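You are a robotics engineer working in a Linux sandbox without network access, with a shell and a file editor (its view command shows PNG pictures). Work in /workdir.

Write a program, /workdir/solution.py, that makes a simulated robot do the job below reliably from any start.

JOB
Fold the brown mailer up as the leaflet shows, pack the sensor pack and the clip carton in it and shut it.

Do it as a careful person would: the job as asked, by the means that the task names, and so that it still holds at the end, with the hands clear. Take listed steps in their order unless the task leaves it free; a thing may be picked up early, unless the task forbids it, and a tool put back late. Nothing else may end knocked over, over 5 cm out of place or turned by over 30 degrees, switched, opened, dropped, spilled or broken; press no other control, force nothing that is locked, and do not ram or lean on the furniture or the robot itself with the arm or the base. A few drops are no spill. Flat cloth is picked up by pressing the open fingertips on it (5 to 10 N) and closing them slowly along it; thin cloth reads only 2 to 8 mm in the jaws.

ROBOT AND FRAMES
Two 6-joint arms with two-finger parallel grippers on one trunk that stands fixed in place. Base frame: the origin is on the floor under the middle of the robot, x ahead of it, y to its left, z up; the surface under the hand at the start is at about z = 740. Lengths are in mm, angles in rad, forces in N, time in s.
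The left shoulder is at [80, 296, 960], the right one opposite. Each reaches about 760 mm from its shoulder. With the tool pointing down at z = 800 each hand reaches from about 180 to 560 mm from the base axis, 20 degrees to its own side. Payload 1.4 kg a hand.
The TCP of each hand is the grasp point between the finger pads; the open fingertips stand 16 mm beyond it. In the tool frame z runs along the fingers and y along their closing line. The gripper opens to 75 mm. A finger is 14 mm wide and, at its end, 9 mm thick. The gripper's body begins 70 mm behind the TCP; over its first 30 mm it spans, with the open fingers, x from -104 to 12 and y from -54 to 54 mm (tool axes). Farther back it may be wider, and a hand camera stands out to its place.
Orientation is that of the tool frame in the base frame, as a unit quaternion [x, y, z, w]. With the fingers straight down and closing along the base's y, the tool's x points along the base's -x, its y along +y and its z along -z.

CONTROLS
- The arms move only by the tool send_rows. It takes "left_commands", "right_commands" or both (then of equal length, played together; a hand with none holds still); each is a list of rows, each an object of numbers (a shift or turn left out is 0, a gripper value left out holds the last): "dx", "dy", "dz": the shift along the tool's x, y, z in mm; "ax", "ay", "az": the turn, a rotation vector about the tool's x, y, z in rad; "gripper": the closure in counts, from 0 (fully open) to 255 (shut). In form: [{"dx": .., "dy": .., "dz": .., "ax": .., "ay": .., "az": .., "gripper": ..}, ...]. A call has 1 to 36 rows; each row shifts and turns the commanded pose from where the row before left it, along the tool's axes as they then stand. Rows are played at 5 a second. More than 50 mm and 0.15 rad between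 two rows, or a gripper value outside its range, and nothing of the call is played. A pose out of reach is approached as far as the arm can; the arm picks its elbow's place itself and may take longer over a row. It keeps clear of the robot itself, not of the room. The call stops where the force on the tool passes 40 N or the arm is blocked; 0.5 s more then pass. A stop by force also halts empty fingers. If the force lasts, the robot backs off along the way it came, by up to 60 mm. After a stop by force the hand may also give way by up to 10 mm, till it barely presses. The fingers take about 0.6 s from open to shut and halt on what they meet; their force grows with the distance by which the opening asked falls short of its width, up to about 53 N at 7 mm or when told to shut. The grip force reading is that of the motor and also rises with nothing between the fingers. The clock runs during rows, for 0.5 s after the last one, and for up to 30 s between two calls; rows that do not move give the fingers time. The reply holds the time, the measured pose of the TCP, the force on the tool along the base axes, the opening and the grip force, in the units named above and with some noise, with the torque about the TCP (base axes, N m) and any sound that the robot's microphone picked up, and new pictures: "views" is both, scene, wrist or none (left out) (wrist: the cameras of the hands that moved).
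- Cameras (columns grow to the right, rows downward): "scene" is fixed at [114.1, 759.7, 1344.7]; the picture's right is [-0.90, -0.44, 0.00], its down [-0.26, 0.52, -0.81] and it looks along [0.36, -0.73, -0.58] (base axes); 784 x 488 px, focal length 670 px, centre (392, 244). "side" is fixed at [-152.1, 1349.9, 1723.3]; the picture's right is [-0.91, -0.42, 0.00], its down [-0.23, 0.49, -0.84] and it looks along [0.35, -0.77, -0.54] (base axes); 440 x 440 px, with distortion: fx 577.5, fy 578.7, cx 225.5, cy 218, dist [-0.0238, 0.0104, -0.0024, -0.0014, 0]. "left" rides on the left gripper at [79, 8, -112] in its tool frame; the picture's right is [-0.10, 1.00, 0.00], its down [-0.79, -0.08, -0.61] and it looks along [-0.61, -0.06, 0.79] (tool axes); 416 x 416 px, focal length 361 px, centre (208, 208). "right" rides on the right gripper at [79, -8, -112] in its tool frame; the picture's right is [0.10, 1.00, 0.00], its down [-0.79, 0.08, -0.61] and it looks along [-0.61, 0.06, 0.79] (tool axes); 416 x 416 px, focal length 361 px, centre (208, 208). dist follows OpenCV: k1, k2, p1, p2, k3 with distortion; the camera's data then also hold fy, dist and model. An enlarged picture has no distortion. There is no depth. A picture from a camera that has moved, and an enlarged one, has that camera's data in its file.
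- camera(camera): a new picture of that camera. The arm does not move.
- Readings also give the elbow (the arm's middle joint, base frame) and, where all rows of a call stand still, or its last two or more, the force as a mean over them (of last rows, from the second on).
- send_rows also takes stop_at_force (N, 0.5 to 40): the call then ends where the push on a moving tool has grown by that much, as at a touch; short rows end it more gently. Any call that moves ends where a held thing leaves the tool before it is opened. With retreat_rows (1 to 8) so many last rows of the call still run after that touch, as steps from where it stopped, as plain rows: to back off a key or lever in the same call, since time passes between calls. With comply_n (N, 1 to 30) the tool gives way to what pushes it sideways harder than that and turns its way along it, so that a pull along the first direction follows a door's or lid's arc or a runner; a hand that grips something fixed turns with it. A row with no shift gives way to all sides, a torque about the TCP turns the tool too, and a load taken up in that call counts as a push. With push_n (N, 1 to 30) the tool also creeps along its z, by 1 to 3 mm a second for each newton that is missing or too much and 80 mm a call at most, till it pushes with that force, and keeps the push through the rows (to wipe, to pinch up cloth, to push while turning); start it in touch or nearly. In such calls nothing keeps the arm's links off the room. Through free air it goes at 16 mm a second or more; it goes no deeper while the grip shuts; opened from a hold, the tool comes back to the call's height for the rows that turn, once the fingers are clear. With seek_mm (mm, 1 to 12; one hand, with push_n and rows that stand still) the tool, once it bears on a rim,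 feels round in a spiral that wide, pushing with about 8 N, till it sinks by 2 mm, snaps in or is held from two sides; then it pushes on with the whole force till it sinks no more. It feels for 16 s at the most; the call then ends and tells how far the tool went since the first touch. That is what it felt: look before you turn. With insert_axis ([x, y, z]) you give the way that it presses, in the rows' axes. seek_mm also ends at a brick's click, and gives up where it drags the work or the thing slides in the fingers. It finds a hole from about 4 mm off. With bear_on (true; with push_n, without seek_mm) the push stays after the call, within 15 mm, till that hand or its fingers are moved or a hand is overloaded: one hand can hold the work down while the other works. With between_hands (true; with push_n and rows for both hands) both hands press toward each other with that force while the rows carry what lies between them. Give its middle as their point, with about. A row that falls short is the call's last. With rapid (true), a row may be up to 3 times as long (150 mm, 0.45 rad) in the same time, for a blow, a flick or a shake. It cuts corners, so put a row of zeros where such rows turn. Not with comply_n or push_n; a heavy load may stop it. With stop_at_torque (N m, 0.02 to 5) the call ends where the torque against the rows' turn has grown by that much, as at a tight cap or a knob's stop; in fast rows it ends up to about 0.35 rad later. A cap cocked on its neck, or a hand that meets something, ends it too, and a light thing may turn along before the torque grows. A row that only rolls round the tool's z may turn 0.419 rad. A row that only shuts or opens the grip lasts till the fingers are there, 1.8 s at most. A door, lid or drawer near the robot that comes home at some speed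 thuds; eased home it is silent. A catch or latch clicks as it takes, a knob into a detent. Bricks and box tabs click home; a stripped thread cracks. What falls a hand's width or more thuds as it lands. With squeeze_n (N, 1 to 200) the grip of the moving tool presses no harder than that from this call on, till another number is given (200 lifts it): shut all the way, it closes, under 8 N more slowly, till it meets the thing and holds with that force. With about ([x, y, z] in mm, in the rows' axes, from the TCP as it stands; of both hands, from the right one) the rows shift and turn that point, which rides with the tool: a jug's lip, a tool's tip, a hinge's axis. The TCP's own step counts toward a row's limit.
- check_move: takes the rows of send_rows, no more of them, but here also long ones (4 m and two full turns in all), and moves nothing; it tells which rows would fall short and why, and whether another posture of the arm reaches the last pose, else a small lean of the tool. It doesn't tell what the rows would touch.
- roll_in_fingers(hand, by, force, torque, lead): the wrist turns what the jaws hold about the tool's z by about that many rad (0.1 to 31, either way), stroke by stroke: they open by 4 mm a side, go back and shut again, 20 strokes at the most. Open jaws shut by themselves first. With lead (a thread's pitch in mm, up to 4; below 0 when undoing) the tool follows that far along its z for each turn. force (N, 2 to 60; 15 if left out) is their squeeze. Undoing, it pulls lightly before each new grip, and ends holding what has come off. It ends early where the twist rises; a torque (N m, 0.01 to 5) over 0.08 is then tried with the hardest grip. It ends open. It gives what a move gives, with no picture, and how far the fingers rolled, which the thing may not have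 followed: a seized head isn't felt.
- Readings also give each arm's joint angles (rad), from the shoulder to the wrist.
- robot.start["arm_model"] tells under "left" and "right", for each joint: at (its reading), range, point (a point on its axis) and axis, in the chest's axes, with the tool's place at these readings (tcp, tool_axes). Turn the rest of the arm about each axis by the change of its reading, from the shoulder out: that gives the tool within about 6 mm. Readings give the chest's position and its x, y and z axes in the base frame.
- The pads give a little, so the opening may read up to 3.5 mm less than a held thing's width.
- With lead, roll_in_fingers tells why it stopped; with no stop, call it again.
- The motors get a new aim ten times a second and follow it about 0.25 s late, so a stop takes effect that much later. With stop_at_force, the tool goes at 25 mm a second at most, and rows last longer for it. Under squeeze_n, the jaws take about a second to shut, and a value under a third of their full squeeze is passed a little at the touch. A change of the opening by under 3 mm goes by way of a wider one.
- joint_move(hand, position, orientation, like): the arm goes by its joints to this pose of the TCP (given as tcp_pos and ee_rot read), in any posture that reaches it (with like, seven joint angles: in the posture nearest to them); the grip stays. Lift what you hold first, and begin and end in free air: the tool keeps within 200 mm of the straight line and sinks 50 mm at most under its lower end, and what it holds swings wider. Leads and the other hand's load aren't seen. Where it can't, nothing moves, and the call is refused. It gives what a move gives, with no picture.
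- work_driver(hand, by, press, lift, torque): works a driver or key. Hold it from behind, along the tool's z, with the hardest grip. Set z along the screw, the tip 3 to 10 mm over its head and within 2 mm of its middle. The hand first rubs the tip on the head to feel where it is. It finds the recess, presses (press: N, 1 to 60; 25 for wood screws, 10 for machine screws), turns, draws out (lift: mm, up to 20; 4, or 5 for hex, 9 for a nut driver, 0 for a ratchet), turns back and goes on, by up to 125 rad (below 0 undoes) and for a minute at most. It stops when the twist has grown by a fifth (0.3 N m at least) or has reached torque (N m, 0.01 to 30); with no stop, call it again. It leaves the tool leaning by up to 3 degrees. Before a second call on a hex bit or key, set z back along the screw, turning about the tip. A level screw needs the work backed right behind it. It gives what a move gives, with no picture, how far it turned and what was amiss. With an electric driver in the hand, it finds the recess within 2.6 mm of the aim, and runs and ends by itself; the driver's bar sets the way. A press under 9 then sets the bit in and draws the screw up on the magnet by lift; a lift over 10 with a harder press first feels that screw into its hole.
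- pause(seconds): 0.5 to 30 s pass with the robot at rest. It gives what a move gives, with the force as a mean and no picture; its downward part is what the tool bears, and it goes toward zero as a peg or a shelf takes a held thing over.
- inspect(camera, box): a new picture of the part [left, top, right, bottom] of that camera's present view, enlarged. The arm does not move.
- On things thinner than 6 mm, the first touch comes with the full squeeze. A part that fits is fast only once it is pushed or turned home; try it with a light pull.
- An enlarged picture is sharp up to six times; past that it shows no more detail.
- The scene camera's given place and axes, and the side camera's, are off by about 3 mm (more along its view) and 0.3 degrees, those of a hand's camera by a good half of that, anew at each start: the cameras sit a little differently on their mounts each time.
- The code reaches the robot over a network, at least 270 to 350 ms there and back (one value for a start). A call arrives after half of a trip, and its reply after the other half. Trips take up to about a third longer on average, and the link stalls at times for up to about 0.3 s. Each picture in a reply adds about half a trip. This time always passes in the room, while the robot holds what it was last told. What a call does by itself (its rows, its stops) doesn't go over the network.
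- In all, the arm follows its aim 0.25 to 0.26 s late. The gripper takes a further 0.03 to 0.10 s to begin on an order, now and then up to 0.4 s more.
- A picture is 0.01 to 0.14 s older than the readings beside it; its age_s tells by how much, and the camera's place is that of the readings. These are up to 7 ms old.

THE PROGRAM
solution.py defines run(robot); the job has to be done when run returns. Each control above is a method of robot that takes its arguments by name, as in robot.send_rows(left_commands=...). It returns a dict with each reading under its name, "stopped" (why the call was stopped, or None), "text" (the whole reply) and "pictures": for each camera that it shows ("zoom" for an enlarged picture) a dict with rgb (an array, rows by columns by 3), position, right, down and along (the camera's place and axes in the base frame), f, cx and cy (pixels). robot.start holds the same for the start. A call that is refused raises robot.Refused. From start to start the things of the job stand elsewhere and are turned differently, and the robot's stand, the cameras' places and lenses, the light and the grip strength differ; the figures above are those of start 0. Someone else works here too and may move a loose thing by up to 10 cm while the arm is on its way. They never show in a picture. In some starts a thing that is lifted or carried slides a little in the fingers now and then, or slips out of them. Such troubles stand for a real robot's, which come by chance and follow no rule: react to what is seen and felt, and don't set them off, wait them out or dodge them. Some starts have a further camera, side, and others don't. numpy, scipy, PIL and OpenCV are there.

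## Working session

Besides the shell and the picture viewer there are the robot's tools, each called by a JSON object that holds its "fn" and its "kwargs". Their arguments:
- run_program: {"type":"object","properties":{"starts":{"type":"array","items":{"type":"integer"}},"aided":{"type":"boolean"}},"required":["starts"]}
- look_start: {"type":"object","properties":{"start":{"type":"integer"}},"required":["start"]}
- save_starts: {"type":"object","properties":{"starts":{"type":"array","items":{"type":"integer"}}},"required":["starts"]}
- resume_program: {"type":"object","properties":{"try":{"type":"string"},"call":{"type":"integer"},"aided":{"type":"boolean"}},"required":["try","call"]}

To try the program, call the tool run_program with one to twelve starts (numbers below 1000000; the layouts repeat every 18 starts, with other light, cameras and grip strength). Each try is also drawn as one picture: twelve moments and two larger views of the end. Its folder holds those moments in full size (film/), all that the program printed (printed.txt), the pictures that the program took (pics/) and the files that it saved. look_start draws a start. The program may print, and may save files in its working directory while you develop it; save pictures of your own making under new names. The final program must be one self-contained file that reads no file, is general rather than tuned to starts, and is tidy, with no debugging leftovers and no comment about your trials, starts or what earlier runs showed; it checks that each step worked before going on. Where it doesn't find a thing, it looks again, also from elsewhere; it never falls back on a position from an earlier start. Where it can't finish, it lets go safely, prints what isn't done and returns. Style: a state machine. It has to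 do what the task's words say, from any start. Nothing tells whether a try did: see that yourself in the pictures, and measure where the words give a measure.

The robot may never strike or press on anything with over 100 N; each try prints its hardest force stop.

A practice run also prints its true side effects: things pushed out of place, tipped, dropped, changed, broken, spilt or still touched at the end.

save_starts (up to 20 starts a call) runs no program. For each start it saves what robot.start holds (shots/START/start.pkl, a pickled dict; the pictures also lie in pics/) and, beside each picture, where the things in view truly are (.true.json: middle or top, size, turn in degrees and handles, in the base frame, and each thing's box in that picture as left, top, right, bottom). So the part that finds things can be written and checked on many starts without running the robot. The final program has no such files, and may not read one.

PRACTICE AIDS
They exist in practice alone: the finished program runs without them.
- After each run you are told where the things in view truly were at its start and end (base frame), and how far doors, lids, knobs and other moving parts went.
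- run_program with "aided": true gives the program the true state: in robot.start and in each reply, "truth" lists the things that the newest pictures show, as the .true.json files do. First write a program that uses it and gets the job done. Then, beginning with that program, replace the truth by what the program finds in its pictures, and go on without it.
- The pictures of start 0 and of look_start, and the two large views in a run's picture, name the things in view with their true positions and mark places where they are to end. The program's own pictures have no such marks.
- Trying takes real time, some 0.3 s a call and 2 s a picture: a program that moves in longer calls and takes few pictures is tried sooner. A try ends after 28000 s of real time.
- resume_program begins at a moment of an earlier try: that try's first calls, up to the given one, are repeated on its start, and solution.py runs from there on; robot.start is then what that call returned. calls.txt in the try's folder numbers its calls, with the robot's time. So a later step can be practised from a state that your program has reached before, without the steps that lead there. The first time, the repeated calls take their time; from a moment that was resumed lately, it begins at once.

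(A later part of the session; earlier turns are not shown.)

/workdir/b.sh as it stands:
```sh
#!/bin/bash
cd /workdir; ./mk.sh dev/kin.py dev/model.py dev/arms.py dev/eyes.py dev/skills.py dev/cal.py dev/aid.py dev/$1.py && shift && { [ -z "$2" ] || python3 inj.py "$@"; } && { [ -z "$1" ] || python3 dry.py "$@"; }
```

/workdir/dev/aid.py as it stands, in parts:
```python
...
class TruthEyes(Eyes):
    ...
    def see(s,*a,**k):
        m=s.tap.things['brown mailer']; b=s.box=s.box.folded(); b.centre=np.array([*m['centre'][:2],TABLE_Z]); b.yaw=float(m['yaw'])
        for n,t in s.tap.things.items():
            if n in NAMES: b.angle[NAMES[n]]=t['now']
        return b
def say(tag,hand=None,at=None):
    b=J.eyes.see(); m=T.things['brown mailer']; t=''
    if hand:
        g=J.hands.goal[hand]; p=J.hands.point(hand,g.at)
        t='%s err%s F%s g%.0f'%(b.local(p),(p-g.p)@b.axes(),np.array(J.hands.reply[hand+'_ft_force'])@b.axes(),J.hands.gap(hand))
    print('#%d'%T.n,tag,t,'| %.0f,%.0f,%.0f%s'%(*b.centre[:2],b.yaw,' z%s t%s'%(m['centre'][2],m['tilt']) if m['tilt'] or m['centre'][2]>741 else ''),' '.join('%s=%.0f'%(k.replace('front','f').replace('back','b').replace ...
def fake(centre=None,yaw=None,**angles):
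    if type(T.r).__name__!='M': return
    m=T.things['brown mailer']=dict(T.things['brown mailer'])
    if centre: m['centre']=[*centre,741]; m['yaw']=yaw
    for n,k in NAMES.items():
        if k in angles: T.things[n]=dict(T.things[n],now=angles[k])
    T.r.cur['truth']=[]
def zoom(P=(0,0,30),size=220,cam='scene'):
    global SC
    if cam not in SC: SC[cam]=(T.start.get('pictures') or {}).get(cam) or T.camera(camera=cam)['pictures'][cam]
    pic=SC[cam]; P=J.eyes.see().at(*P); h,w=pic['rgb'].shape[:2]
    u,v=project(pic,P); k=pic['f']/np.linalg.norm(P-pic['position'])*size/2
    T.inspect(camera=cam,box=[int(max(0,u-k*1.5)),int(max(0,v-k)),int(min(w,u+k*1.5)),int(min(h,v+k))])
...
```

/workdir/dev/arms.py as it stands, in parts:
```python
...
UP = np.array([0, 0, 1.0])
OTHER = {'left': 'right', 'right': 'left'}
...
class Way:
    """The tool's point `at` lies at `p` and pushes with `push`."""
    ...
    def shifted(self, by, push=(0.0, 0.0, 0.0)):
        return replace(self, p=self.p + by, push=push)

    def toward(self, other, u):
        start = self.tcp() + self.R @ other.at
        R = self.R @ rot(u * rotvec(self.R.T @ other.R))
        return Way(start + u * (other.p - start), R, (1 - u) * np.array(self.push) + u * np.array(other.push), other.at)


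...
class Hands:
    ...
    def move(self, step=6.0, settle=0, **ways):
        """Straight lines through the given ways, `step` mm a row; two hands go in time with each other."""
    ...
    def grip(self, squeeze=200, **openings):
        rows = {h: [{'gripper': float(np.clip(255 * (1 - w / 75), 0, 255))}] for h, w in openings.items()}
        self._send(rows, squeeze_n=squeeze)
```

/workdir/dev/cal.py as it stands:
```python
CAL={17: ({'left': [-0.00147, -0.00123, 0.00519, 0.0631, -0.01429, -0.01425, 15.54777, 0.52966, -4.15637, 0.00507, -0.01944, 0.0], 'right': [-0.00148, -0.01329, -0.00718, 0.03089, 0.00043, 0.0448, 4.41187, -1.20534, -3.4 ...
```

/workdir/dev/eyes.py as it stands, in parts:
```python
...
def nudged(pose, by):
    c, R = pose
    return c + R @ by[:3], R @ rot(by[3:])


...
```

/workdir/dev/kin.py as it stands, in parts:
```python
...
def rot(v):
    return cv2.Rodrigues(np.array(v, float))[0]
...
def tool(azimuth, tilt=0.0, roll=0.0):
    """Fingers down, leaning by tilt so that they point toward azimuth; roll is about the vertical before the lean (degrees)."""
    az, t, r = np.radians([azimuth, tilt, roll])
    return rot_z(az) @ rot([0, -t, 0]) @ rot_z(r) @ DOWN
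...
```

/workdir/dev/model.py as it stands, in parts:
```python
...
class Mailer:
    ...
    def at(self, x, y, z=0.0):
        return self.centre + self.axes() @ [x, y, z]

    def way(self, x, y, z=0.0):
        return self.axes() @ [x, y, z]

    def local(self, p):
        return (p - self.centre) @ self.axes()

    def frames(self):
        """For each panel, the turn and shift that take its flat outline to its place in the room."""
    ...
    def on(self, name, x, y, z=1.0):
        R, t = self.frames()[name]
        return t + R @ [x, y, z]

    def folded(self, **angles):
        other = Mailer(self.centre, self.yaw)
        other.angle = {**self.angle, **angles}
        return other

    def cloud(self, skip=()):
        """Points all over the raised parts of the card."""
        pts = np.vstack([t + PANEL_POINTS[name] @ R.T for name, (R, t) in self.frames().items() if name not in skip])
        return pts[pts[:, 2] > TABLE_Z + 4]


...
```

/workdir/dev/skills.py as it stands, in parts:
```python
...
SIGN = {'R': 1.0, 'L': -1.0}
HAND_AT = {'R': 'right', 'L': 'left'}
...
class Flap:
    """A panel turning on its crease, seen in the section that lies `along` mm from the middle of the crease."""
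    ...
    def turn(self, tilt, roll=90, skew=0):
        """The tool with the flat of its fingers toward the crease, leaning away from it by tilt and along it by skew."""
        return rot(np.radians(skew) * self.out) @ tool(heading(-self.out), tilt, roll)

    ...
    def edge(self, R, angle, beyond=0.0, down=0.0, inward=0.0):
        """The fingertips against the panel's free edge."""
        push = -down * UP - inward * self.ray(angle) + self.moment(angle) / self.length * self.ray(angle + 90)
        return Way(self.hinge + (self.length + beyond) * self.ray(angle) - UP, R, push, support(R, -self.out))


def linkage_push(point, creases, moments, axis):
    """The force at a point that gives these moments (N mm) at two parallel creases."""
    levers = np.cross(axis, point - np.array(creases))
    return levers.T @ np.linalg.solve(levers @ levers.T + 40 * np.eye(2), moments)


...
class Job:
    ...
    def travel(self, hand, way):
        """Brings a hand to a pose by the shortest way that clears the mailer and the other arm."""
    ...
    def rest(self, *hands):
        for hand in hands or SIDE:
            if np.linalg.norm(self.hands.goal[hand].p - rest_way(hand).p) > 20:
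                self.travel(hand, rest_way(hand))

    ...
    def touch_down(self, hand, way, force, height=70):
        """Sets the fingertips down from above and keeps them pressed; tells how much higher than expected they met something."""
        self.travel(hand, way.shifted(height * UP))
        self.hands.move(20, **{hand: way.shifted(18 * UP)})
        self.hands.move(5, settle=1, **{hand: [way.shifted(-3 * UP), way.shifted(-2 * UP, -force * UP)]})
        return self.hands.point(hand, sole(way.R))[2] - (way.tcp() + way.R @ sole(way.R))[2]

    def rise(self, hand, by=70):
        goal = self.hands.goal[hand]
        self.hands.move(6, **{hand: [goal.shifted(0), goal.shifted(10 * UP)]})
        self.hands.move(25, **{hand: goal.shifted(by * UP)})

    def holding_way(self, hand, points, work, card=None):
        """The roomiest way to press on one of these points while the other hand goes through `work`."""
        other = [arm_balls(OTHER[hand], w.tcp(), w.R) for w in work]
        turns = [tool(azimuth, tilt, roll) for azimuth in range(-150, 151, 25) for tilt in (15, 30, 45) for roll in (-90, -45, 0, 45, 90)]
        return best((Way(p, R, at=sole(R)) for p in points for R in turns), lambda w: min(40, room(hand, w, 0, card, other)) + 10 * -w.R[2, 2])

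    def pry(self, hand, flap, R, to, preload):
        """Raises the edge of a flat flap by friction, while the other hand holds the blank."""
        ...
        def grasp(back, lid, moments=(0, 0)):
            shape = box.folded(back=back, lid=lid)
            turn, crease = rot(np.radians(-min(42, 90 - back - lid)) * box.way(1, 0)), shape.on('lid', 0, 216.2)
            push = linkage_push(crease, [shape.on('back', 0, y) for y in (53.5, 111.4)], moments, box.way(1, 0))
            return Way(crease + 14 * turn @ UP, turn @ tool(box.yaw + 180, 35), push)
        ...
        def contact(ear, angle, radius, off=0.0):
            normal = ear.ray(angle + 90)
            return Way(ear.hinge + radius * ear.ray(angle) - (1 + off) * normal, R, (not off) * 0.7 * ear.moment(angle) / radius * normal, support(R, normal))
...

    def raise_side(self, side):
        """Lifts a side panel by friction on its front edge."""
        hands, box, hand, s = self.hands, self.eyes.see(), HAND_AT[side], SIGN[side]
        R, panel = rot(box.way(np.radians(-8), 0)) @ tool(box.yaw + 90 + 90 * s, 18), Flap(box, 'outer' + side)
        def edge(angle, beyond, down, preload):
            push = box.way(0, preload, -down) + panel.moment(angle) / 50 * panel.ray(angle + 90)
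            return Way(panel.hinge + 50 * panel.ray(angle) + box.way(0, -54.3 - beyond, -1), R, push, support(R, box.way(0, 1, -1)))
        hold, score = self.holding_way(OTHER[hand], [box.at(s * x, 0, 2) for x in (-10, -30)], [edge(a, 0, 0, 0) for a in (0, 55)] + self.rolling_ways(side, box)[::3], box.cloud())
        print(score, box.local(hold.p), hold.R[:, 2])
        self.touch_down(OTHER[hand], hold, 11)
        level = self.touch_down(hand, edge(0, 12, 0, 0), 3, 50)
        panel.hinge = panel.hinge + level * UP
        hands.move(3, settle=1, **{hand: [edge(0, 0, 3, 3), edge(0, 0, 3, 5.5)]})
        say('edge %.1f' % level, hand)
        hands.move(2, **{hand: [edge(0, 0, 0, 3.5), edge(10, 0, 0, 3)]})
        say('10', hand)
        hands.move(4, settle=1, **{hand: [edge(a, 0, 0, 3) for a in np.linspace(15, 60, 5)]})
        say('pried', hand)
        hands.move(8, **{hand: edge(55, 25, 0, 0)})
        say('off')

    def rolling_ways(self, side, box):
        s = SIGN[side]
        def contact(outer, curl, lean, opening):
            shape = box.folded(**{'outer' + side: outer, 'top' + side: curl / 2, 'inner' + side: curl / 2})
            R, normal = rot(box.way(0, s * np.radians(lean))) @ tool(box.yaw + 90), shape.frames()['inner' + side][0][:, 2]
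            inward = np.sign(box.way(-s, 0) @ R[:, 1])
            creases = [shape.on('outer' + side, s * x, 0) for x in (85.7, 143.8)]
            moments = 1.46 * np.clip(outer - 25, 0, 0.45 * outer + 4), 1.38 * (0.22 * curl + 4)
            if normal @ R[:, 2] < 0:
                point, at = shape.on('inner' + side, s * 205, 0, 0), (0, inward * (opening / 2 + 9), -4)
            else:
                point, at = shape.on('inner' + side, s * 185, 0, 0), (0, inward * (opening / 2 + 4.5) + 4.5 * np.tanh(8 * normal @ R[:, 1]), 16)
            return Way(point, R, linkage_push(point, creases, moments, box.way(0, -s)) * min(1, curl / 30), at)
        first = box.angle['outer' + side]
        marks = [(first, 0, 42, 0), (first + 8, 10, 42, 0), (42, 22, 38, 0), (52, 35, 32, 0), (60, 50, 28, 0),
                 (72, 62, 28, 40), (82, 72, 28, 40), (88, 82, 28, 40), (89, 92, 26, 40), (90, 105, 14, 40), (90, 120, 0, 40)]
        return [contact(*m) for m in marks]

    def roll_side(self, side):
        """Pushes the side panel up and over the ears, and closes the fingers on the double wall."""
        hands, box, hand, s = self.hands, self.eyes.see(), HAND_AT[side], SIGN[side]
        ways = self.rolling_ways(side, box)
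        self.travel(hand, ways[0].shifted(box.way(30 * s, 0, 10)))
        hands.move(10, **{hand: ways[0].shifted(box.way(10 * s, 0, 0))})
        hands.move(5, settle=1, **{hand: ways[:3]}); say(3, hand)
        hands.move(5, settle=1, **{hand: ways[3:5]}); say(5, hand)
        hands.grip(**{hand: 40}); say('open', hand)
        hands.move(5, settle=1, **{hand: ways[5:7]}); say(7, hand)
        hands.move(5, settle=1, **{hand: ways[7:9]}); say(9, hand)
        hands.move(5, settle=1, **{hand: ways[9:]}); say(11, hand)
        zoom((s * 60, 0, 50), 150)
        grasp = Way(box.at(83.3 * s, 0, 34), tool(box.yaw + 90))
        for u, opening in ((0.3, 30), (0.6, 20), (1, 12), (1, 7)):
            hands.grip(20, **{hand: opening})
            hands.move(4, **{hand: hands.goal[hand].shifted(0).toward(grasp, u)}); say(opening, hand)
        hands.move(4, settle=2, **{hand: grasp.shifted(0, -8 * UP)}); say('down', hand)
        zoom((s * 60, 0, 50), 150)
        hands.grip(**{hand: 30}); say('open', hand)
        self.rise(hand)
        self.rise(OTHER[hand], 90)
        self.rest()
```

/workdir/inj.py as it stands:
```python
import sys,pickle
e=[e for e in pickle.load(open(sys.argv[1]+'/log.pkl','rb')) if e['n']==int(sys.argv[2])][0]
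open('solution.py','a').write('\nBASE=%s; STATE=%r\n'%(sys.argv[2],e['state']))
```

{"fn": "resume_program", "kwargs": {"try": "runs/040_start17", "call": 170, "aided": true}}

```text
start 17: the program ran to its end; ended at 587 s after 46 calls; force stops 0; side effects: none; picture: runs/041_start17/film.png
truly, at the start (base frame, mm): brown mailer middle [387.0, 68.0, 741.0], turned -149.0 degrees; sensor pack middle [382.0, 270.0, 748.0], turned -12.0 degrees; brown mailer inside top [389.0, 65.0, 742.0], turned -149.0 degrees; clip carton middle [284.0, -147.0, 748.0], turned -23.0 degrees; brown mailer front wall middle [344.0, 138.0, 741.0], turned to 0.0 degrees (shut 90.0, open 0.0); brown mailer right inner wall middle [236.0, -24.0, 741.0], turned to 0.0 degrees (shut 90.0, open 0.0); brown mailer right wall top middle [262.0, -8.0, 741.0], turned to 0.0 degrees (shut 90.0, open 0.0); brown mailer right front ear middle [254.0, 82.0, 741.0], turned to -0.0 degrees (shut 90.0, open 0.0); brown mailer right back ear middle [338.0, -56.0, 741.0], turned to 0.0 degrees (shut 90.0, open 0.0); brown mailer right outer wall middle [289.0, 8.0, 741.0], turned to -0.0 degrees (shut 90.0, open 0.0); brown mailer left front ear middle [436.0, 193.0, 741.0], turned to -0.0 degrees (shut 90.0, open 0.0); brown mailer right lid wing middle [389.0, -125.0, 741.0], turned to 0.0 degrees (shut 90.0, open 0.0); brown mailer back wall middle [430.0, -2.0, 741.0], turned to -0.0 degrees (shut 90.0, open 0.0); brown mailer left outer wall middle [485.0, 128.0, 741.0], turned to -0.0 degrees (shut 90.0, open 0.0); brown mailer lid middle [472.0, -72.0, 741.0], turned to -0.0 degrees (shut 90.0, open 0.0); brown mailer left wall top middle [512.0, 144.0, 741.0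], turned to 0.0 degrees (shut 90.0, open 0.0)
truly, at the end (base frame, mm): brown mailer middle [428.0, 2.0, 741.0], turned -88.0 degrees; sensor pack middle [310.0, 270.0, 748.0], turned -12.0 degrees; brown mailer inside top [432.0, 2.0, 742.0], turned -88.0 degrees; clip carton middle [237.0, -150.0, 748.0], turned -6.0 degrees; brown mailer left inner wall middle [421.0, 179.0, 741.0], turned to -0.0 degrees (shut 90.0, open 0.0); brown mailer right inner wall middle [435.0, -175.0, 742.0], turned to -0.9 degrees (shut 90.0, open 0.0); brown mailer left wall top middle [422.0, 148.0, 741.0], turned to 0.0 degrees (shut 90.0, open 0.0); brown mailer right wall top middle [433.0, -144.0, 743.0], turned to -1.1 degrees (shut 90.0, open 0.0); brown mailer left front ear middle [393.0, 86.0, 770.0], turned to 84.5 degrees (shut 90.0, open 0.0); brown mailer left outer wall middle [423.0, 117.0, 741.0], turned to 0.1 degrees (shut 90.0, open 0.0); brown mailer right front ear middle [399.0, -85.0, 770.0], turned to 84.2 degrees (shut 90.0, open 0.0); brown mailer right outer wall middle [432.0, -113.0, 742.0], turned to 1.6 degrees (shut 90.0, open 0.0); brown mailer left back ear middle [463.0, 90.0, 774.0], turned to 82.6 degrees (shut 90.0, open 0.0); brown mailer right back ear middle [470.0, -82.0, 774.0], turned to 83.8 degrees (shut 90.0, open 0.0); brown mailer left lid wing middle [540.0, 106.0, 822.0], turned to 1.1 degrees (shut 90.0, open 0.0); brown mailer right lid wing middle [548.0, -92.0, 822.0], turned to 0.4 degrees (shut 90.0, open 0.0)
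truly, parts that move: brown mailer front wall turns from 90 (shut) to 0 (open) degrees: 0 at the start, 0 to 91.9 on the way, 86.5 at the end; brown mailer right inner wall turns from 90 (shut) to 0 (open) degrees: 0 at the start, -1 to 0.1 on the way, -0.9 at the end; brown mailer right wall top turns from 90 (shut) to 0 (open) degrees: 0 at the start, -1.2 to 0.1 on the way, -1.1 at the end; brown mailer right front ear turns from 90 (shut) to 0 (open) degrees: -0 at the start, -10.3 to 166.6 on the way, 84.2 at the end; brown mailer right back ear turns from 90 (shut) to 0 (open) degrees: 0 at the start, -14 to 164.4 on the way, 83.8 at the end; brown mailer right outer wall turns from 90 (shut) to 0 (open) degrees: -0 at the start, -0 to 10.7 on the way, 1.6 at the end; brown mailer left front ear turns from 90 (shut) to 0 (open) degrees: -0 at the start, -7.1 to 161.1 on the way, 84.5 at the end; brown mailer right lid wing turns from 90 (shut) to 0 (open) degrees: 0 at the start, -2.2 to 1.4 on the way, 0.4 at the end
  -0.8  1.4] g0 | 426,0,-91 f=71 b=92 lid=-49 feR=87 beR=82 feL=85 beL=83
#174 off  | 426,0,-91 f=71 b=83 lid=-48 feR=87 beR=85 feL=85 beL=83
#176 front [ 87.9 -13.8  45.5] err[ 2.6  0.5 -1.2] F[ 0.3 -1.7  1.9] g0 | 426,0,-91 f=92 b=83 lid=-48 feR=87 beR=85 feL=85 beL=83
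#178 off  | 425,0,-91 f=87 b=83 lid=-48 feR=86 beR=85 feL=85 beL=83
28.500068405660947 [-10.   0.   2.] [ 0.3 -0.4 -0.9]
#186 edge 0.1 [140.5 -55.5   0.4] err[5.9 8.9 0.3] F[-0.8 -3.1  2.7] g0 | 428,2,-88 f=86 b=81 lid=-46 feR=86 beR=85 feL=85 beL=83
#187 10 [137.8 -55.2   9.4] err[4.  9.2 0.6] F[-0.2 -0.1 -1.8] g0 | 428,2,-88 f=86 b=81 lid=-46 feR=86 beR=85 oR=11 feL=84 beL=83
#188 pried [102.2 -31.2  54.3] err[-7.4 31.9 10.9] F[ 1.3 -0.8 -0.4] g0 | 428,2,-88 f=86 b=81 lid=-46 feR=86 beR=85 oR=2 feL=84 beL=83
#189 off  | 428,2,-88 f=86 b=81 lid=-46 feR=86 beR=85 oR=2 feL=84 beL=83
#192 3 [148.5   1.5  77.7] err[-0.2  1.5  1.8] F[0.3 0.1 0.1] g0 | 428,2,-88 f=86 b=81 lid=-46 feR=86 beR=85 oR=2 feL=84 beL=83
#193 5 [102.7  -1.3  94.1] err[-1.1 -1.3  3.4] F[-0.4 -0.3 -0.1] g0 | 428,2,-88 f=86 b=81 lid=-46 feR=86 beR=85 oR=2 feL=84 beL=83
#194 open [102.3  -0.1  95.3] err[-1.5 -0.1  4.6] F[ 1.5 -0.6 -0.6] g40 | 428,2,-88 f=86 b=81 lid=-46 feR=86 beR=85 oR=2 feL=84 beL=83
#195 7 [58.8 -0.8 80.5] err[-0.5 -0.8  0.8] F[ 0.3 -0.4  0.4] g40 | 428,2,-88 f=86 b=81 lid=-46 feR=86 beR=85 oR=2 feL=84 beL=83
#196 9 [48.3 -1.8 63.5] err[ 1.3 -1.8  0.5] F[0.8 0.7 0.5] g40 | 428,2,-88 f=86 b=81 lid=-46 feR=86 beR=85 oR=2 feL=84 beL=83
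#197 11 [50.  -1.6 41.1] err[ 0.5 -1.6 -3.3] F[ 2.1 -2.1  0.2] g40 | 428,2,-88 f=86 b=81 lid=-46 feR=86 beR=85 oR=2 feL=84 beL=83
#201 30 [75.6 -2.9 36.8] err[ 1.9 -2.9 -4.5] F[ 1.3 -3.4  0.1] g31 | 428,2,-88 f=87 b=81 lid=-46 feR=86 beR=86 oR=2 feL=84 beL=83
#203 20 [81.3 -0.2 36.2] err[ 1.9 -0.2 -0.7] F[-2.7  4.4 -0.4] g21 | 428,2,-88 f=86 b=81 lid=-46 feR=87 beR=86 oR=2 feL=84 beL=83
#205 12 [85.6 -0.6 33.9] err[ 2.3 -0.6 -0.1] F[-0.9  0.9 -0.6] g12 | 428,2,-88 f=86 b=81 lid=-46 feR=87 beR=86 oR=2 feL=84 beL=83
#207 7 [87.1 -1.6 34.5] err[ 3.8 -1.6  0.5] F[ 0.5 -1.8  0. ] g8 | 428,2,-88 f=86 b=81 lid=-46 feR=87 beR=86 oR=2 feL=84 beL=83
#208 down [91.7 -3.7 15.1] err[  8.4  -3.7 -18.9] F[-0.6 -0.6  0.2] g8 | 428,2,-88 f=86 b=76 lid=-46 feR=84 beR=84 oR=2 feL=84 beL=83
#210 open [91.8 -3.8 14.9] err[  8.5  -3.8 -19.1] F[ 0.8 -0.7 -0.3] g30 | 428,2,-88 f=86 b=74 lid=-46 feR=84 beR=84 oR=2 feL=84 beL=83
#216 end  | 428,2,-88 f=86 b=74 lid=-46 feR=84 beR=84 oR=2 feL=84 beL=83
```

```bash
cd /workdir && cat dev/x3.py && python3 - <<'E'
s=open('dev/skills.py').read()
a=s.index("    def raise_side"); b=s.index("    def rolling_ways")
s=s[:a]+'''    def raise_side(self, side):
        box, hand, s = self.eyes.see(), HAND_AT[side], SIGN[side]
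        panel = Flap(box, 'inner' + side)
        R = panel.turn(-8, -90 * s)
        rolling = self.rolling_ways(side, box.folded(**{'top' + side: 12, 'inner' + side: 12}))
        hold, score = self.holding_way(OTHER[hand], [box.at(s * x, 0, 2) for x in (-10, -30)], [panel.edge(R, 60)] + rolling[::3], box.cloud())
        print(score, box.local(hold.p), hold.R[:, 2], R[:, 0])
        self.touch_down(OTHER[hand], hold, 11)
        self.pry(hand, panel, R, 62, 3)
        say('off')

'''+s[b:]
s=s.replace("(0, inward * (opening / 2 + 9), -4)","(0, inward * (opening / 2 + 9), 2)").replace("s * 185, 0, 0)","s * 191, 0, 0)")
s=s.replace("np.clip(outer - 25, 0, 0.45 * outer + 4), 1.38 * (0.22 * curl + 4)","(0.45 * outer + 4), 1.38 * (0.22 * curl + 4)").replace("* min(1, curl / 30), at)","* min(0.8, outer / 40), at)")
a=s.index("        first = box.angle['outer'"); b=s.index("        return [contact(*m) for m in marks]")
s=s[:a]+'''        outer, curl = box.angle['outer' + side], box.angle['top' + side] + box.angle['inner' + side]
        marks = [(outer, curl, 42, 0), (outer + 12, curl + 4, 42, 0), (30, 32, 38, 0), (42, 38, 32, 0), (54, 47, 26, 0),
                 (68, 60, 26, 44), (80, 70, 26, 44), (87, 81, 26, 44), (89, 92, 25, 44), (90, 105, 13, 44), (90, 118, 0, 44)]
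'''+s[b:]
s=s.replace("hands.grip(**{hand: 40}); say('open'","hands.grip(**{hand: 44}); say('open'").replace("hands.move(4, settle=2, **{hand: grasp.shifted(0, -8 * UP)})","hands.move(4, settle=2, **{hand: grasp.shifted(0, -6 * UP)})")
open('dev/skills.py','w').write(s)
E
cat > dev/x10.py <<'E'
START=17
def exp():
    say('start')
    J.raise_side('R'); fake(topR=12,innerR=12)
    J.roll_side('R'); say('end')
E
./b.sh x10 runs/041_start17 179
```

```text
START=17
def exp():
    H=J.hands; H.grip(left=0,right=0); J.rest()
    b=J.eyes.see()
    f=Flap(b,'front',-40)
    work=lambda roll:[f.edge(f.turn(-8,roll),0,12),f.edge(f.turn(-8,roll),50)]+f.arc(f.turn(35,roll),20,110,42)[::3]
    roll,sc=best((90,-90),lambda r:min(room('left',w) for w in work(r)))
    hold,sh=J.holding_way('right',[b.at(x,y,2) for y in (-10,0) for x in (0,30,60)],work(roll)); print(roll,sc,sh,hold.R[:,2])
    J.touch_down('right',hold,11); say('hold','right')
    J.pry('left',f,f.turn(-8,roll),52,3); say('rel')
    R=f.turn(35,roll); a=J.eyes.see().angle['front']; w=f.face(R,a,40,0)
    H.move(10,left=w.shifted(30*f.out+15*UP)); H.move(5,left=w.shifted(8*f.out))
    H.move(4,settle=1,left=f.arc(R,a,100,40)); say('100','left')
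    H.move(8,left=f.face(R,50,44,0).shifted(15*f.out)); say('rel')
    J.rise('right')
    R=f.turn(25,roll)
    hold,sh=J.holding_way('right',[b.at(x,y,2) for y in (35,45) for x in (0,30,60)],f.arc(R,100,160,44)[::3]); J.touch_down('right',hold,6)
    a=J.eyes.see().angle['front']
    H.move(5,left=f.face(f.turn(40,roll),a,46,0)); 
    H.move(5,settle=2,left=f.arc(f.turn(40,roll),a,90,46)+f.arc(R,100,160,46)[1:]); say(160,'left')
    H.move(8,settle=2,left=f.arc(R,160,75,46,0)); say('rel')
    J.rise('left'); J.rise('right'); J.rest(); say('end')
    g=Mailer((380,20),180)
    roll,sc=best((90,-90),lambda r:min(room('left',Way(m.at(0,-53,32),tool(m.yaw+r))) for m in (b,g)))
    J.carry('left',g,roll); J.rest(); say('end'); zoom()
28.828617770712157 [-30.   0.   2.] [ 0.2  0.1 -1. ] [-1.  0.  0.]
!!gap 18 -3 [391.   46.2 726.4] [424.4 -61.  795.8]
!!gap 20 -3 [391.   46.2 726.4] [424.4 -61.  795.8]
!!gap 21 -3 [391.   46.2 726.4] [425.8 -69.5 798.9]
!!gap 22 3 [391.   46.2 726.4] [425.8 -69.5 798.9]
!!gap 23 3 [391.   46.2 726.4] [425.7 -77.  795.3]
!!gap 33 3 [431.7  14.4 784.5] [425.4 -80.5 861.2]
!!gap 34 -6 [430.1  18.5 859.6] [425.4 -80.5 861.2]
!!gap 35 -6 [302.8 344.6 945.5] [425.4 -80.5 861.2]
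```

```bash
cd /workdir && python3 - <<'E'
s=open('dev/skills.py').read()
s=s.replace("+ rolling[::3], box","+ rolling[:9:2], box")
s=s.replace("say(9, hand)\n","say(9, hand)\n        self.rise(OTHER[hand], 90)\n        self.rest(OTHER[hand])\n")
s=s.replace("        self.rise(hand)\n        self.rise(OTHER[hand], 90)\n        self.rest()\n","        self.rise(hand)\n        self.rest()\n")
open('dev/skills.py','w').write(s)
E
./b.sh x10 runs/041_start17 179
```

```text
32.86934397521539 [-10.   0.   2.] [ 0.3  0.  -1. ] [-1.  0.  0.]
```

{"fn": "resume_program", "kwargs": {"try": "runs/041_start17", "call": 179, "aided": true}}

```text
start 17: the program ran to its end; ended at 583 s after 37 calls; force stops 0; side effects: none; picture: runs/042_start17/film.png
truly, at the start (base frame, mm): brown mailer middle [387.0, 68.0, 741.0], turned -149.0 degrees; sensor pack middle [382.0, 270.0, 748.0], turned -12.0 degrees; brown mailer inside top [389.0, 65.0, 742.0], turned -149.0 degrees; clip carton middle [284.0, -147.0, 748.0], turned -23.0 degrees; brown mailer front wall middle [344.0, 138.0, 741.0], turned to 0.0 degrees (shut 90.0, open 0.0); brown mailer right inner wall middle [236.0, -24.0, 741.0], turned to 0.0 degrees (shut 90.0, open 0.0); brown mailer right wall top middle [262.0, -8.0, 741.0], turned to 0.0 degrees (shut 90.0, open 0.0); brown mailer right front ear middle [254.0, 82.0, 741.0], turned to -0.0 degrees (shut 90.0, open 0.0); brown mailer right back ear middle [338.0, -56.0, 741.0], turned to 0.0 degrees (shut 90.0, open 0.0); brown mailer right outer wall middle [289.0, 8.0, 741.0], turned to -0.0 degrees (shut 90.0, open 0.0); brown mailer left front ear middle [436.0, 193.0, 741.0], turned to -0.0 degrees (shut 90.0, open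 0.0); brown mailer right lid wing middle [389.0, -125.0, 741.0], turned to 0.0 degrees (shut 90.0, open 0.0); brown mailer back wall middle [430.0, -2.0, 741.0], turned to -0.0 degrees (shut 90.0, open 0.0); brown mailer left outer wall middle [485.0, 128.0, 741.0], turned to -0.0 degrees (shut 90.0, open 0.0); brown mailer lid middle [472.0, -72.0, 741.0], turned to -0.0 degrees (shut 90.0, open 0.0); brown mailer left wall top middle [512.0, 144.0, 741.0], turned to 0.0 degrees (shut 90.0, open 0.0)
truly, at the end (base frame, mm): brown mailer middle [425.0, 1.0, 741.0], turned -91.0 degrees; sensor pack middle [310.0, 270.0, 748.0], turned -12.0 degrees; brown mailer inside top [429.0, 1.0, 742.0], turned -91.0 degrees; clip carton middle [237.0, -150.0, 748.0], turned -6.0 degrees; brown mailer right inner wall middle [424.0, -112.0, 819.0], turned to 3.3 degrees (shut 90.0, open 0.0); brown mailer left inner wall middle [428.0, 178.0, 742.0], turned to 0.2 degrees (shut 90.0, open 0.0); brown mailer right wall top middle [424.0, -120.0, 789.0], turned to 50.2 degrees (shut 90.0, open 0.0); brown mailer left wall top middle [427.0, 147.0, 741.0], turned to 0.3 degrees (shut 90.0, open 0.0); brown mailer right outer wall middle [424.0, -103.0, 764.0], turned to 51.7 degrees (shut 90.0, open 0.0); brown mailer right front ear middle [391.0, -83.0, 771.0], turned to 87.1 degrees (shut 90.0, open 0.0); brown mailer left front ear middle [393.0, 87.0, 771.0], turned to 84.5 degrees (shut 90.0, open 0.0); brown mailer left outer wall middle [427.0, 116.0, 741.0], turned to 0.2 degrees (shut 90.0, open 0.0); brown mailer right back ear middle [458.0, -84.0, 771.0], turned to 86.6 degrees (shut 90.0, open 0.0); brown mailer right lid wing middle [528.0, -99.0, 830.0], turned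 to 0.4 degrees (shut 90.0, open 0.0); brown mailer left back ear middle [460.0, 87.0, 771.0], turned to 82.7 degrees (shut 90.0, open 0.0); brown mailer left lid wing middle [530.0, 99.0, 831.0], turned to 1.1 degrees (shut 90.0, open 0.0)
truly, parts that move: brown mailer front wall turns from 90 (shut) to 0 (open) degrees: 0 at the start, 0 to 91.9 on the way, 84.1 at the end; brown mailer right inner wall turns from 90 (shut) to 0 (open) degrees: 0 at the start, 0 to 15.5 on the way, 3.3 at the end; brown mailer right wall top turns from 90 (shut) to 0 (open) degrees: 0 at the start, 0 to 87.9 on the way, 50.2 at the end; brown mailer right front ear turns from 90 (shut) to 0 (open) degrees: -0 at the start, -0 to 105.5 on the way, 87.1 at the end; brown mailer right back ear turns from 90 (shut) to 0 (open) degrees: 0 at the start, 0 to 99.6 on the way, 86.6 at the end; brown mailer right outer wall turns from 90 (shut) to 0 (open) degrees: -0 at the start, -0 to 91.6 on the way, 51.7 at the end; brown mailer left front ear turns from 90 (shut) to 0 (open) degrees: -0 at the start, -0 to 84.6 on the way, 84.5 at the end; brown mailer right lid wing turns from 90 (shut) to 0 (open) degrees: 0 at the start, 0 to 1.3 on the way, 0.4 at the end
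#179 start  | 426,0,-91 f=87 b=83 lid=-48 feR=85 beR=85 feL=85 beL=83
32.86934397521539 [-10.   0.   2.] [ 0.3  0.  -1. ] [-1.  0.  0.]
#186 edge -0.2 [203.1  -1.6   0. ] err[-1.9 -1.6  0. ] F[ 4.9 -1.3  3.4] g0 | 426,0,-91 f=87 b=83 lid=-47 feR=85 beR=85 feL=85 beL=83
#188 pried [177.1  -2.1  50.3] err[ 2.  -2.1  0.8] F[ 1.6 -0.5  0.2] g0 | 426,0,-91 f=87 b=83 lid=-47 feR=85 beR=85 tR=41 iR=16 feL=85 beL=83
#189 off  | 425,0,-91 f=87 b=83 lid=-47 feR=85 beR=85 tR=17 iR=2 feL=85 beL=83
#192 3 [161.2  -2.2  69.6] err[ 1.  -2.2 -0.8] F[ 1.6  3.  -1.4] g0 | 425,0,-91 f=87 b=83 lid=-47 feR=85 beR=85 oR=21 tR=35 iR=11 feL=85 beL=83
#193 5 [114.5  -2.1  98.4] err[ 0.6 -2.1  3.9] F[ 1.  -0.6  0.3] g0 | 425,0,-91 f=87 b=83 lid=-47 feR=85 beR=85 oR=49 tR=38 iR=12 feL=85 beL=83
#194 open [114.6  -0.9 100. ] err[ 0.8 -0.9  5.5] F[ 0.7 -0.7 -0.2] g44 | 425,0,-91 f=86 b=83 lid=-47 feR=86 beR=85 oR=65 tR=32 iR=9 feL=85 beL=83
#195 7 [56.5  0.1 89.9] err[-1.2  0.1  5.2] F[ 1.1 -1.4  1.2] g44 | 425,0,-91 f=86 b=82 lid=-47 feR=88 beR=87 oR=76 tR=55 iR=14 feL=85 beL=83
#196 9 [42.7  0.5 80.8] err[ 1.7  0.5 17.9] F[ 2.8 -3.   6. ] g44 | 425,0,-91 f=86 b=82 lid=-47 feR=104 beR=97 oR=91 tR=54 iR=10 feL=85 beL=83
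#200 11 [39.5  0.2 61.7] err[-5.2  1.2 18.9] F[-0.8 -0.5  7. ] g44 | 426,1,-91 f=84 b=82 lid=-47 feR=94 beR=96 oR=91 tR=76 iR=13 feL=85 beL=83
#204 30 [69.8  1.6 60.6] err[-2.2  2.5 20.4] F[-1.6  1.6  7.1] g30 | 426,1,-91 f=84 b=82 lid=-47 feR=93 beR=96 oR=91 tR=79 iR=11 feL=85 beL=83
#206 20 [75.4  1.4 60.2] err[-4.   2.4 23.7] F[-1.3  0.8  9.7] g21 | 426,1,-91 f=84 b=82 lid=-47 feR=89 beR=93 oR=89 tR=82 iR=10 feL=85 beL=83
#208 12 [78.7  1.1 60.6] err[-5.6  2.1 26.6] F[-1.3 -0.2  8.7] g12 | 426,1,-91 f=84 b=83 lid=-47 feR=90 beR=94 oR=90 tR=83 iR=8 feL=85 beL=83
#210 7 [79.7  0.  60.4] err[-4.6  2.5 26.4] F[-0.2  0.9  8.5] g8 | 426,1,-90 f=84 b=83 lid=-47 feR=92 beR=96 oR=91 tR=83 iR=7 feL=85 beL=83
#211 down [79.6 -0.2 60.8] err[-4.7  2.3 26.8] F[-0.  -0.3 13.9] g8 | 426,1,-90 f=84 b=83 lid=-47 feR=90 beR=96 oR=90 tR=85 iR=7 feL=85 beL=83
#213 open [79.3 -0.2 60.6] err[-5.   2.3 26.6] F[-0.8  0.  11.6] g30 | 426,1,-90 z742.0 t1 f=84 b=83 lid=-47 feR=88 beR=88 oR=82 tR=88 iR=11 feL=85 beL=83
#216 end  | 425,1,-91 f=84 b=83 lid=-47 feR=87 beR=87 oR=52 tR=50 iR=3 feL=84 beL=83
```

```bash
cd /workdir
python3 - <<'E'
s=open('dev/skills.py').read()
a=s.index("    def rolling_ways")
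s=s[:a]+'''    def rolling_ways(self, side, box):
        s = SIGN[side]
        def contact(outer, curl, radius, lean, opening):
            top = min(0.8 * curl, 100)
            shape = box.folded(**{'outer' + side: outer, 'top' + side: top, 'inner' + side: curl - top})
            R, normal = rot(box.way(0, s * np.radians(lean))) @ tool(box.yaw + 90), shape.frames()['inner' + side][0][:, 2]
            inward = np.sign(box.way(-s, 0) @ R[:, 1])
            if normal @ R[:, 2] < 0:
                point, at = shape.on('inner' + side, s * 205, 0, 0), (0, inward * (opening / 2 + 9), radius - 40)
            else:
                point, at = shape.on('inner' + side, s * (148.8 + radius), 0, 0), (0, inward * (opening / 2 + 4.5) + 4.5 * np.tanh(8 * normal @ R[:, 1]), 16)
            creases, moments = [shape.on('outer' + side, s * x, 0) for x in (85.7, 143.8)], (0.66 * outer + 6, 0.62 * top + 6)
            push = linkage_push(point, creases, moments, box.way(0, -s)) * min(0.9, outer / 40) if outer + curl < 170 else -2 * UP
            return Way(point, R, push, at)
        outer, curl = box.angle['outer' + side], box.angle['top' + side] + box.angle['inner' + side]
        marks = [(outer, curl, 42, 42, 0), (outer + 12, curl + 8, 42, 42, 0), (26, 38, 40, 42, 0), (38, 44, 36, 42, 0), (50, 48, 32, 42, 0),
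                 (68, 56, 31, 42, 38), (80, 68, 31, 40, 38), (86, 80, 31, 34, 38), (89, 92, 32, 26, 38), (90, 106, 33, 13, 38), (90, 122, 35, 0, 38)]
        return [contact(*m) for m in marks]

    def roll_side(self, side):
        """Pushes the side panel up and over the ears, and closes the fingers on the double wall."""
        hands, box, hand, s = self.hands, self.eyes.see(), HAND_AT[side], SIGN[side]
        ways = self.rolling_ways(side, box)
        self.travel(hand, ways[0].shifted(box.way(30 * s, 0, 10)))
        hands.move(10, **{hand: ways[0].shifted(box.way(10 * s, 0, 0))})
        hands.move(5, settle=1, **{hand: ways[:5]}); say(5, hand)
        hands.grip(**{hand: 38}); say('open', hand)
        hands.move(5, settle=1, **{hand: ways[5:7]}); say(7, hand)
        hands.move(5, settle=1, **{hand: ways[7:9]}); say(9, hand)
        self.rise(OTHER[hand], 90)
        self.rest(OTHER[hand])
        hands.move(5, settle=1, **{hand: ways[9:]}); say(11, hand)
        grasp = Way(box.at(83.3 * s, 0, 34), tool(box.yaw + 90))
        for u, opening in ((0.3, 28), (0.6, 19), (1, 12), (1, 7)):
            hands.grip(20, **{hand: opening})
            hands.move(4, **{hand: hands.goal[hand].toward(grasp.shifted(0, -1.5 * UP), u)}); say(opening, hand)
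        zoom((s * 60, 0, 50), 150)
        hands.grip(20, **{hand: 0}); say('shut', hand)
        hands.move(4, settle=2, **{hand: grasp.shifted(0, -6 * UP)}); say('down', hand)
        hands.move(4, settle=2, **{hand: grasp})
        hands.grip(**{hand: 30}); say('open', hand)
        self.rise(hand)
        self.rest()
'''
open('dev/skills.py','w').write(s)
E
./b.sh x10 runs/041_start17 179
```

```text
36.176960417496254 [-30.   0.   2.] [ 0.3  0.  -1. ] [-1.  0.  0.]
```

{"fn": "resume_program", "kwargs": {"try": "runs/041_start17", "call": 179, "aided": true}}

```text
start 17: the program ran to its end; ended at 581 s after 37 calls; force stops 0; side effects: none; picture: runs/043_start17/film.png
truly, at the start (base frame, mm): brown mailer middle [387.0, 68.0, 741.0], turned -149.0 degrees; sensor pack middle [382.0, 270.0, 748.0], turned -12.0 degrees; brown mailer inside top [389.0, 65.0, 742.0], turned -149.0 degrees; clip carton middle [284.0, -147.0, 748.0], turned -23.0 degrees; brown mailer front wall middle [344.0, 138.0, 741.0], turned to 0.0 degrees (shut 90.0, open 0.0); brown mailer right inner wall middle [236.0, -24.0, 741.0], turned to 0.0 degrees (shut 90.0, open 0.0); brown mailer right wall top middle [262.0, -8.0, 741.0], turned to 0.0 degrees (shut 90.0, open 0.0); brown mailer right front ear middle [254.0, 82.0, 741.0], turned to -0.0 degrees (shut 90.0, open 0.0); brown mailer right back ear middle [338.0, -56.0, 741.0], turned to 0.0 degrees (shut 90.0, open 0.0); brown mailer right outer wall middle [289.0, 8.0, 741.0], turned to -0.0 degrees (shut 90.0, open 0.0); brown mailer left front ear middle [436.0, 193.0, 741.0], turned to -0.0 degrees (shut 90.0, open 0.0); brown mailer right lid wing middle [389.0, -125.0, 741.0],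 turned to 0.0 degrees (shut 90.0, open 0.0); brown mailer back wall middle [430.0, -2.0, 741.0], turned to -0.0 degrees (shut 90.0, open 0.0); brown mailer left outer wall middle [485.0, 128.0, 741.0], turned to -0.0 degrees (shut 90.0, open 0.0); brown mailer lid middle [472.0, -72.0, 741.0], turned to -0.0 degrees (shut 90.0, open 0.0); brown mailer left wall top middle [512.0, 144.0, 741.0], turned to 0.0 degrees (shut 90.0, open 0.0)
truly, at the end (base frame, mm): brown mailer middle [426.0, 0.0, 741.0], turned -91.0 degrees; sensor pack middle [310.0, 270.0, 748.0], turned -12.0 degrees; brown mailer inside top [430.0, 0.0, 742.0], turned -91.0 degrees; clip carton middle [237.0, -150.0, 748.0], turned -6.0 degrees; brown mailer right inner wall middle [425.0, -112.0, 818.0], turned to 4.0 degrees (shut 90.0, open 0.0); brown mailer left inner wall middle [428.0, 177.0, 742.0], turned to 0.5 degrees (shut 90.0, open 0.0); brown mailer right wall top middle [425.0, -121.0, 789.0], turned to 52.8 degrees (shut 90.0, open 0.0); brown mailer left wall top middle [427.0, 147.0, 741.0], turned to 0.6 degrees (shut 90.0, open 0.0); brown mailer right outer wall middle [425.0, -104.0, 764.0], turned to 51.2 degrees (shut 90.0, open 0.0); brown mailer left front ear middle [394.0, 86.0, 770.0], turned to 84.4 degrees (shut 90.0, open 0.0); brown mailer right front ear middle [393.0, -84.0, 770.0], turned to 87.1 degrees (shut 90.0, open 0.0); brown mailer left outer wall middle [427.0, 115.0, 741.0], turned to 0.3 degrees (shut 90.0, open 0.0); brown mailer right back ear middle [459.0, -85.0, 771.0], turned to 86.6 degrees (shut 90.0, open 0.0); brown mailer left back ear middle [460.0, 86.0, 771.0], turned to 82.6 degrees (shut 90.0, open 0.0); brown mailer right lid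 wing middle [528.0, -100.0, 831.0], turned to 0.4 degrees (shut 90.0, open 0.0); brown mailer left lid wing middle [530.0, 99.0, 831.0], turned to 1.0 degrees (shut 90.0, open 0.0)
truly, parts that move: brown mailer front wall turns from 90 (shut) to 0 (open) degrees: 0 at the start, 0 to 86.7 on the way, 85.7 at the end; brown mailer right inner wall turns from 90 (shut) to 0 (open) degrees: 0 at the start, 0 to 16.1 on the way, 4 at the end; brown mailer right wall top turns from 90 (shut) to 0 (open) degrees: 0 at the start, 0 to 91 on the way, 52.8 at the end; brown mailer right front ear turns from 90 (shut) to 0 (open) degrees: -0 at the start, -0 to 91.5 on the way, 87.1 at the end; brown mailer right back ear turns from 90 (shut) to 0 (open) degrees: 0 at the start, 0 to 94.8 on the way, 86.6 at the end; brown mailer right outer wall turns from 90 (shut) to 0 (open) degrees: -0 at the start, -0 to 90.5 on the way, 51.2 at the end; brown mailer left front ear turns from 90 (shut) to 0 (open) degrees: -0 at the start, -0 to 84.6 on the way, 84.4 at the end; brown mailer right lid wing turns from 90 (shut) to 0 (open) degrees: 0 at the start, 0 to 0.5 on the way, 0.4 at the end
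#179 start  | 426,0,-91 f=87 b=83 lid=-48 feR=85 beR=85 feL=85 beL=83
36.23884892143169 [-30.   0.   2.] [ 0.3  0.  -1. ] [-1.  0.  0.]
#186 edge -0.2 [203.   -1.4  -0. ] err[-2.  -1.4  0. ] F[ 5.1 -1.2  3.2] g0 | 426,0,-91 f=87 b=83 lid=-47 feR=85 beR=85 feL=85 beL=83
#188 pried [174.4  -1.9  52.2] err[-0.7 -1.9  2.7] F[ 0.9  0.5 -0.1] g0 | 426,0,-91 f=87 b=83 lid=-47 feR=85 beR=85 tR=44 iR=16 feL=85 beL=83
#189 off  | 426,0,-91 f=87 b=83 lid=-47 feR=85 beR=85 tR=18 iR=3 feL=85 beL=83
#192 5 [123.2  -1.9  78.9] err[ 3.5 -2.9 -3.5] F[1.7 0.3 0.1] g0 | 425,0,-91 f=87 b=83 lid=-47 feR=85 beR=85 oR=30 tR=61 iR=15 feL=85 beL=83
#193 open [122.   -2.   78.6] err[ 2.3 -3.  -3.8] F[1.  0.  0.2] g38 | 425,0,-91 f=87 b=83 lid=-47 feR=85 beR=85 oR=44 tR=57 iR=12 feL=85 beL=83
#194 7 [71.4 -2.  86. ] err[ 4.9 -3.   6.9] F[ 2.8 -0.6  5.4] g38 | 425,0,-91 f=86 b=83 lid=-47 feR=87 beR=85 oR=68 tR=70 iR=4 feL=85 beL=83
#195 9 [44.8 -2.7 81.5] err[-5.1 -3.7 20.5] F[ 0.7 -2.1  7.6] g38 | 425,0,-91 f=86 b=82 lid=-47 feR=90 beR=90 oR=90 tR=61 iR=4 feL=85 beL=83
#199 11 [42.  -3.3 63.2] err[-9.5 -2.5 22.5] F[-0.3 -1.6  7.6] g38 | 426,1,-90 f=86 b=83 lid=-47 feR=90 beR=90 oR=90 tR=74 iR=14 feL=85 beL=83
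#201 28 [66.2 -3.6 60.6] err[-7.5 -2.3 21.9] F[-0.6 -3.2  9.6] g28 | 426,0,-90 z742.0 t1 f=86 b=84 lid=-47 feR=90 beR=90 oR=90 tR=84 iR=6 feL=84 beL=83
#203 19 [72.7 -3.7 60.8] err[-6.7 -2.3 24.9] F[-2.4  0.3 10.7] g19 | 426,0,-90 z745.0 t3 f=86 b=84 lid=-47 feR=90 beR=90 oR=90 tR=89 iR=5 feL=84 beL=83
#205 12 [77.7 -3.7 60.7] err[-5.6 -2.3 26.7] F[-0.7  0.1 10.8] g11 | 426,0,-90 z745.0 t3 f=86 b=84 lid=-46 feR=89 beR=89 oR=89 tR=91 iR=4 feL=84 beL=83
#207 7 [78.3 -3.6 60.7] err[-4.9 -2.2 26.7] F[-0.4 -0.5  9.3] g7 | 426,0,-90 f=86 b=84 lid=-46 feR=89 beR=89 oR=88 tR=91 iR=4 feL=84 beL=83
#210 shut [79.6 -3.7 60.2] err[-3.6 -2.3 26.2] F[ 0.5 -1.6  8.8] g0 | 426,0,-90 f=86 b=84 lid=-46 feR=92 beR=95 oR=90 tR=89 iR=4 feL=84 beL=83
#211 down [79.7 -3.6 60.6] err[-3.6 -2.2 26.6] F[ 0.1 -0.8 14.3] g0 | 426,0,-90 f=86 b=84 lid=-46 feR=90 beR=94 oR=90 tR=90 iR=4 feL=84 beL=83
#213 open [79.5 -3.5 60. ] err[-3.8 -2.1 26. ] F[-0.4 -1.7  6.5] g30 | 426,0,-90 z744.0 t2 f=86 b=84 lid=-46 feR=88 beR=88 oR=81 tR=90 iR=10 feL=84 beL=83
#216 end  | 426,0,-91 f=86 b=83 lid=-46 feR=87 beR=87 oR=51 tR=53 iR=4 feL=84 beL=83
```

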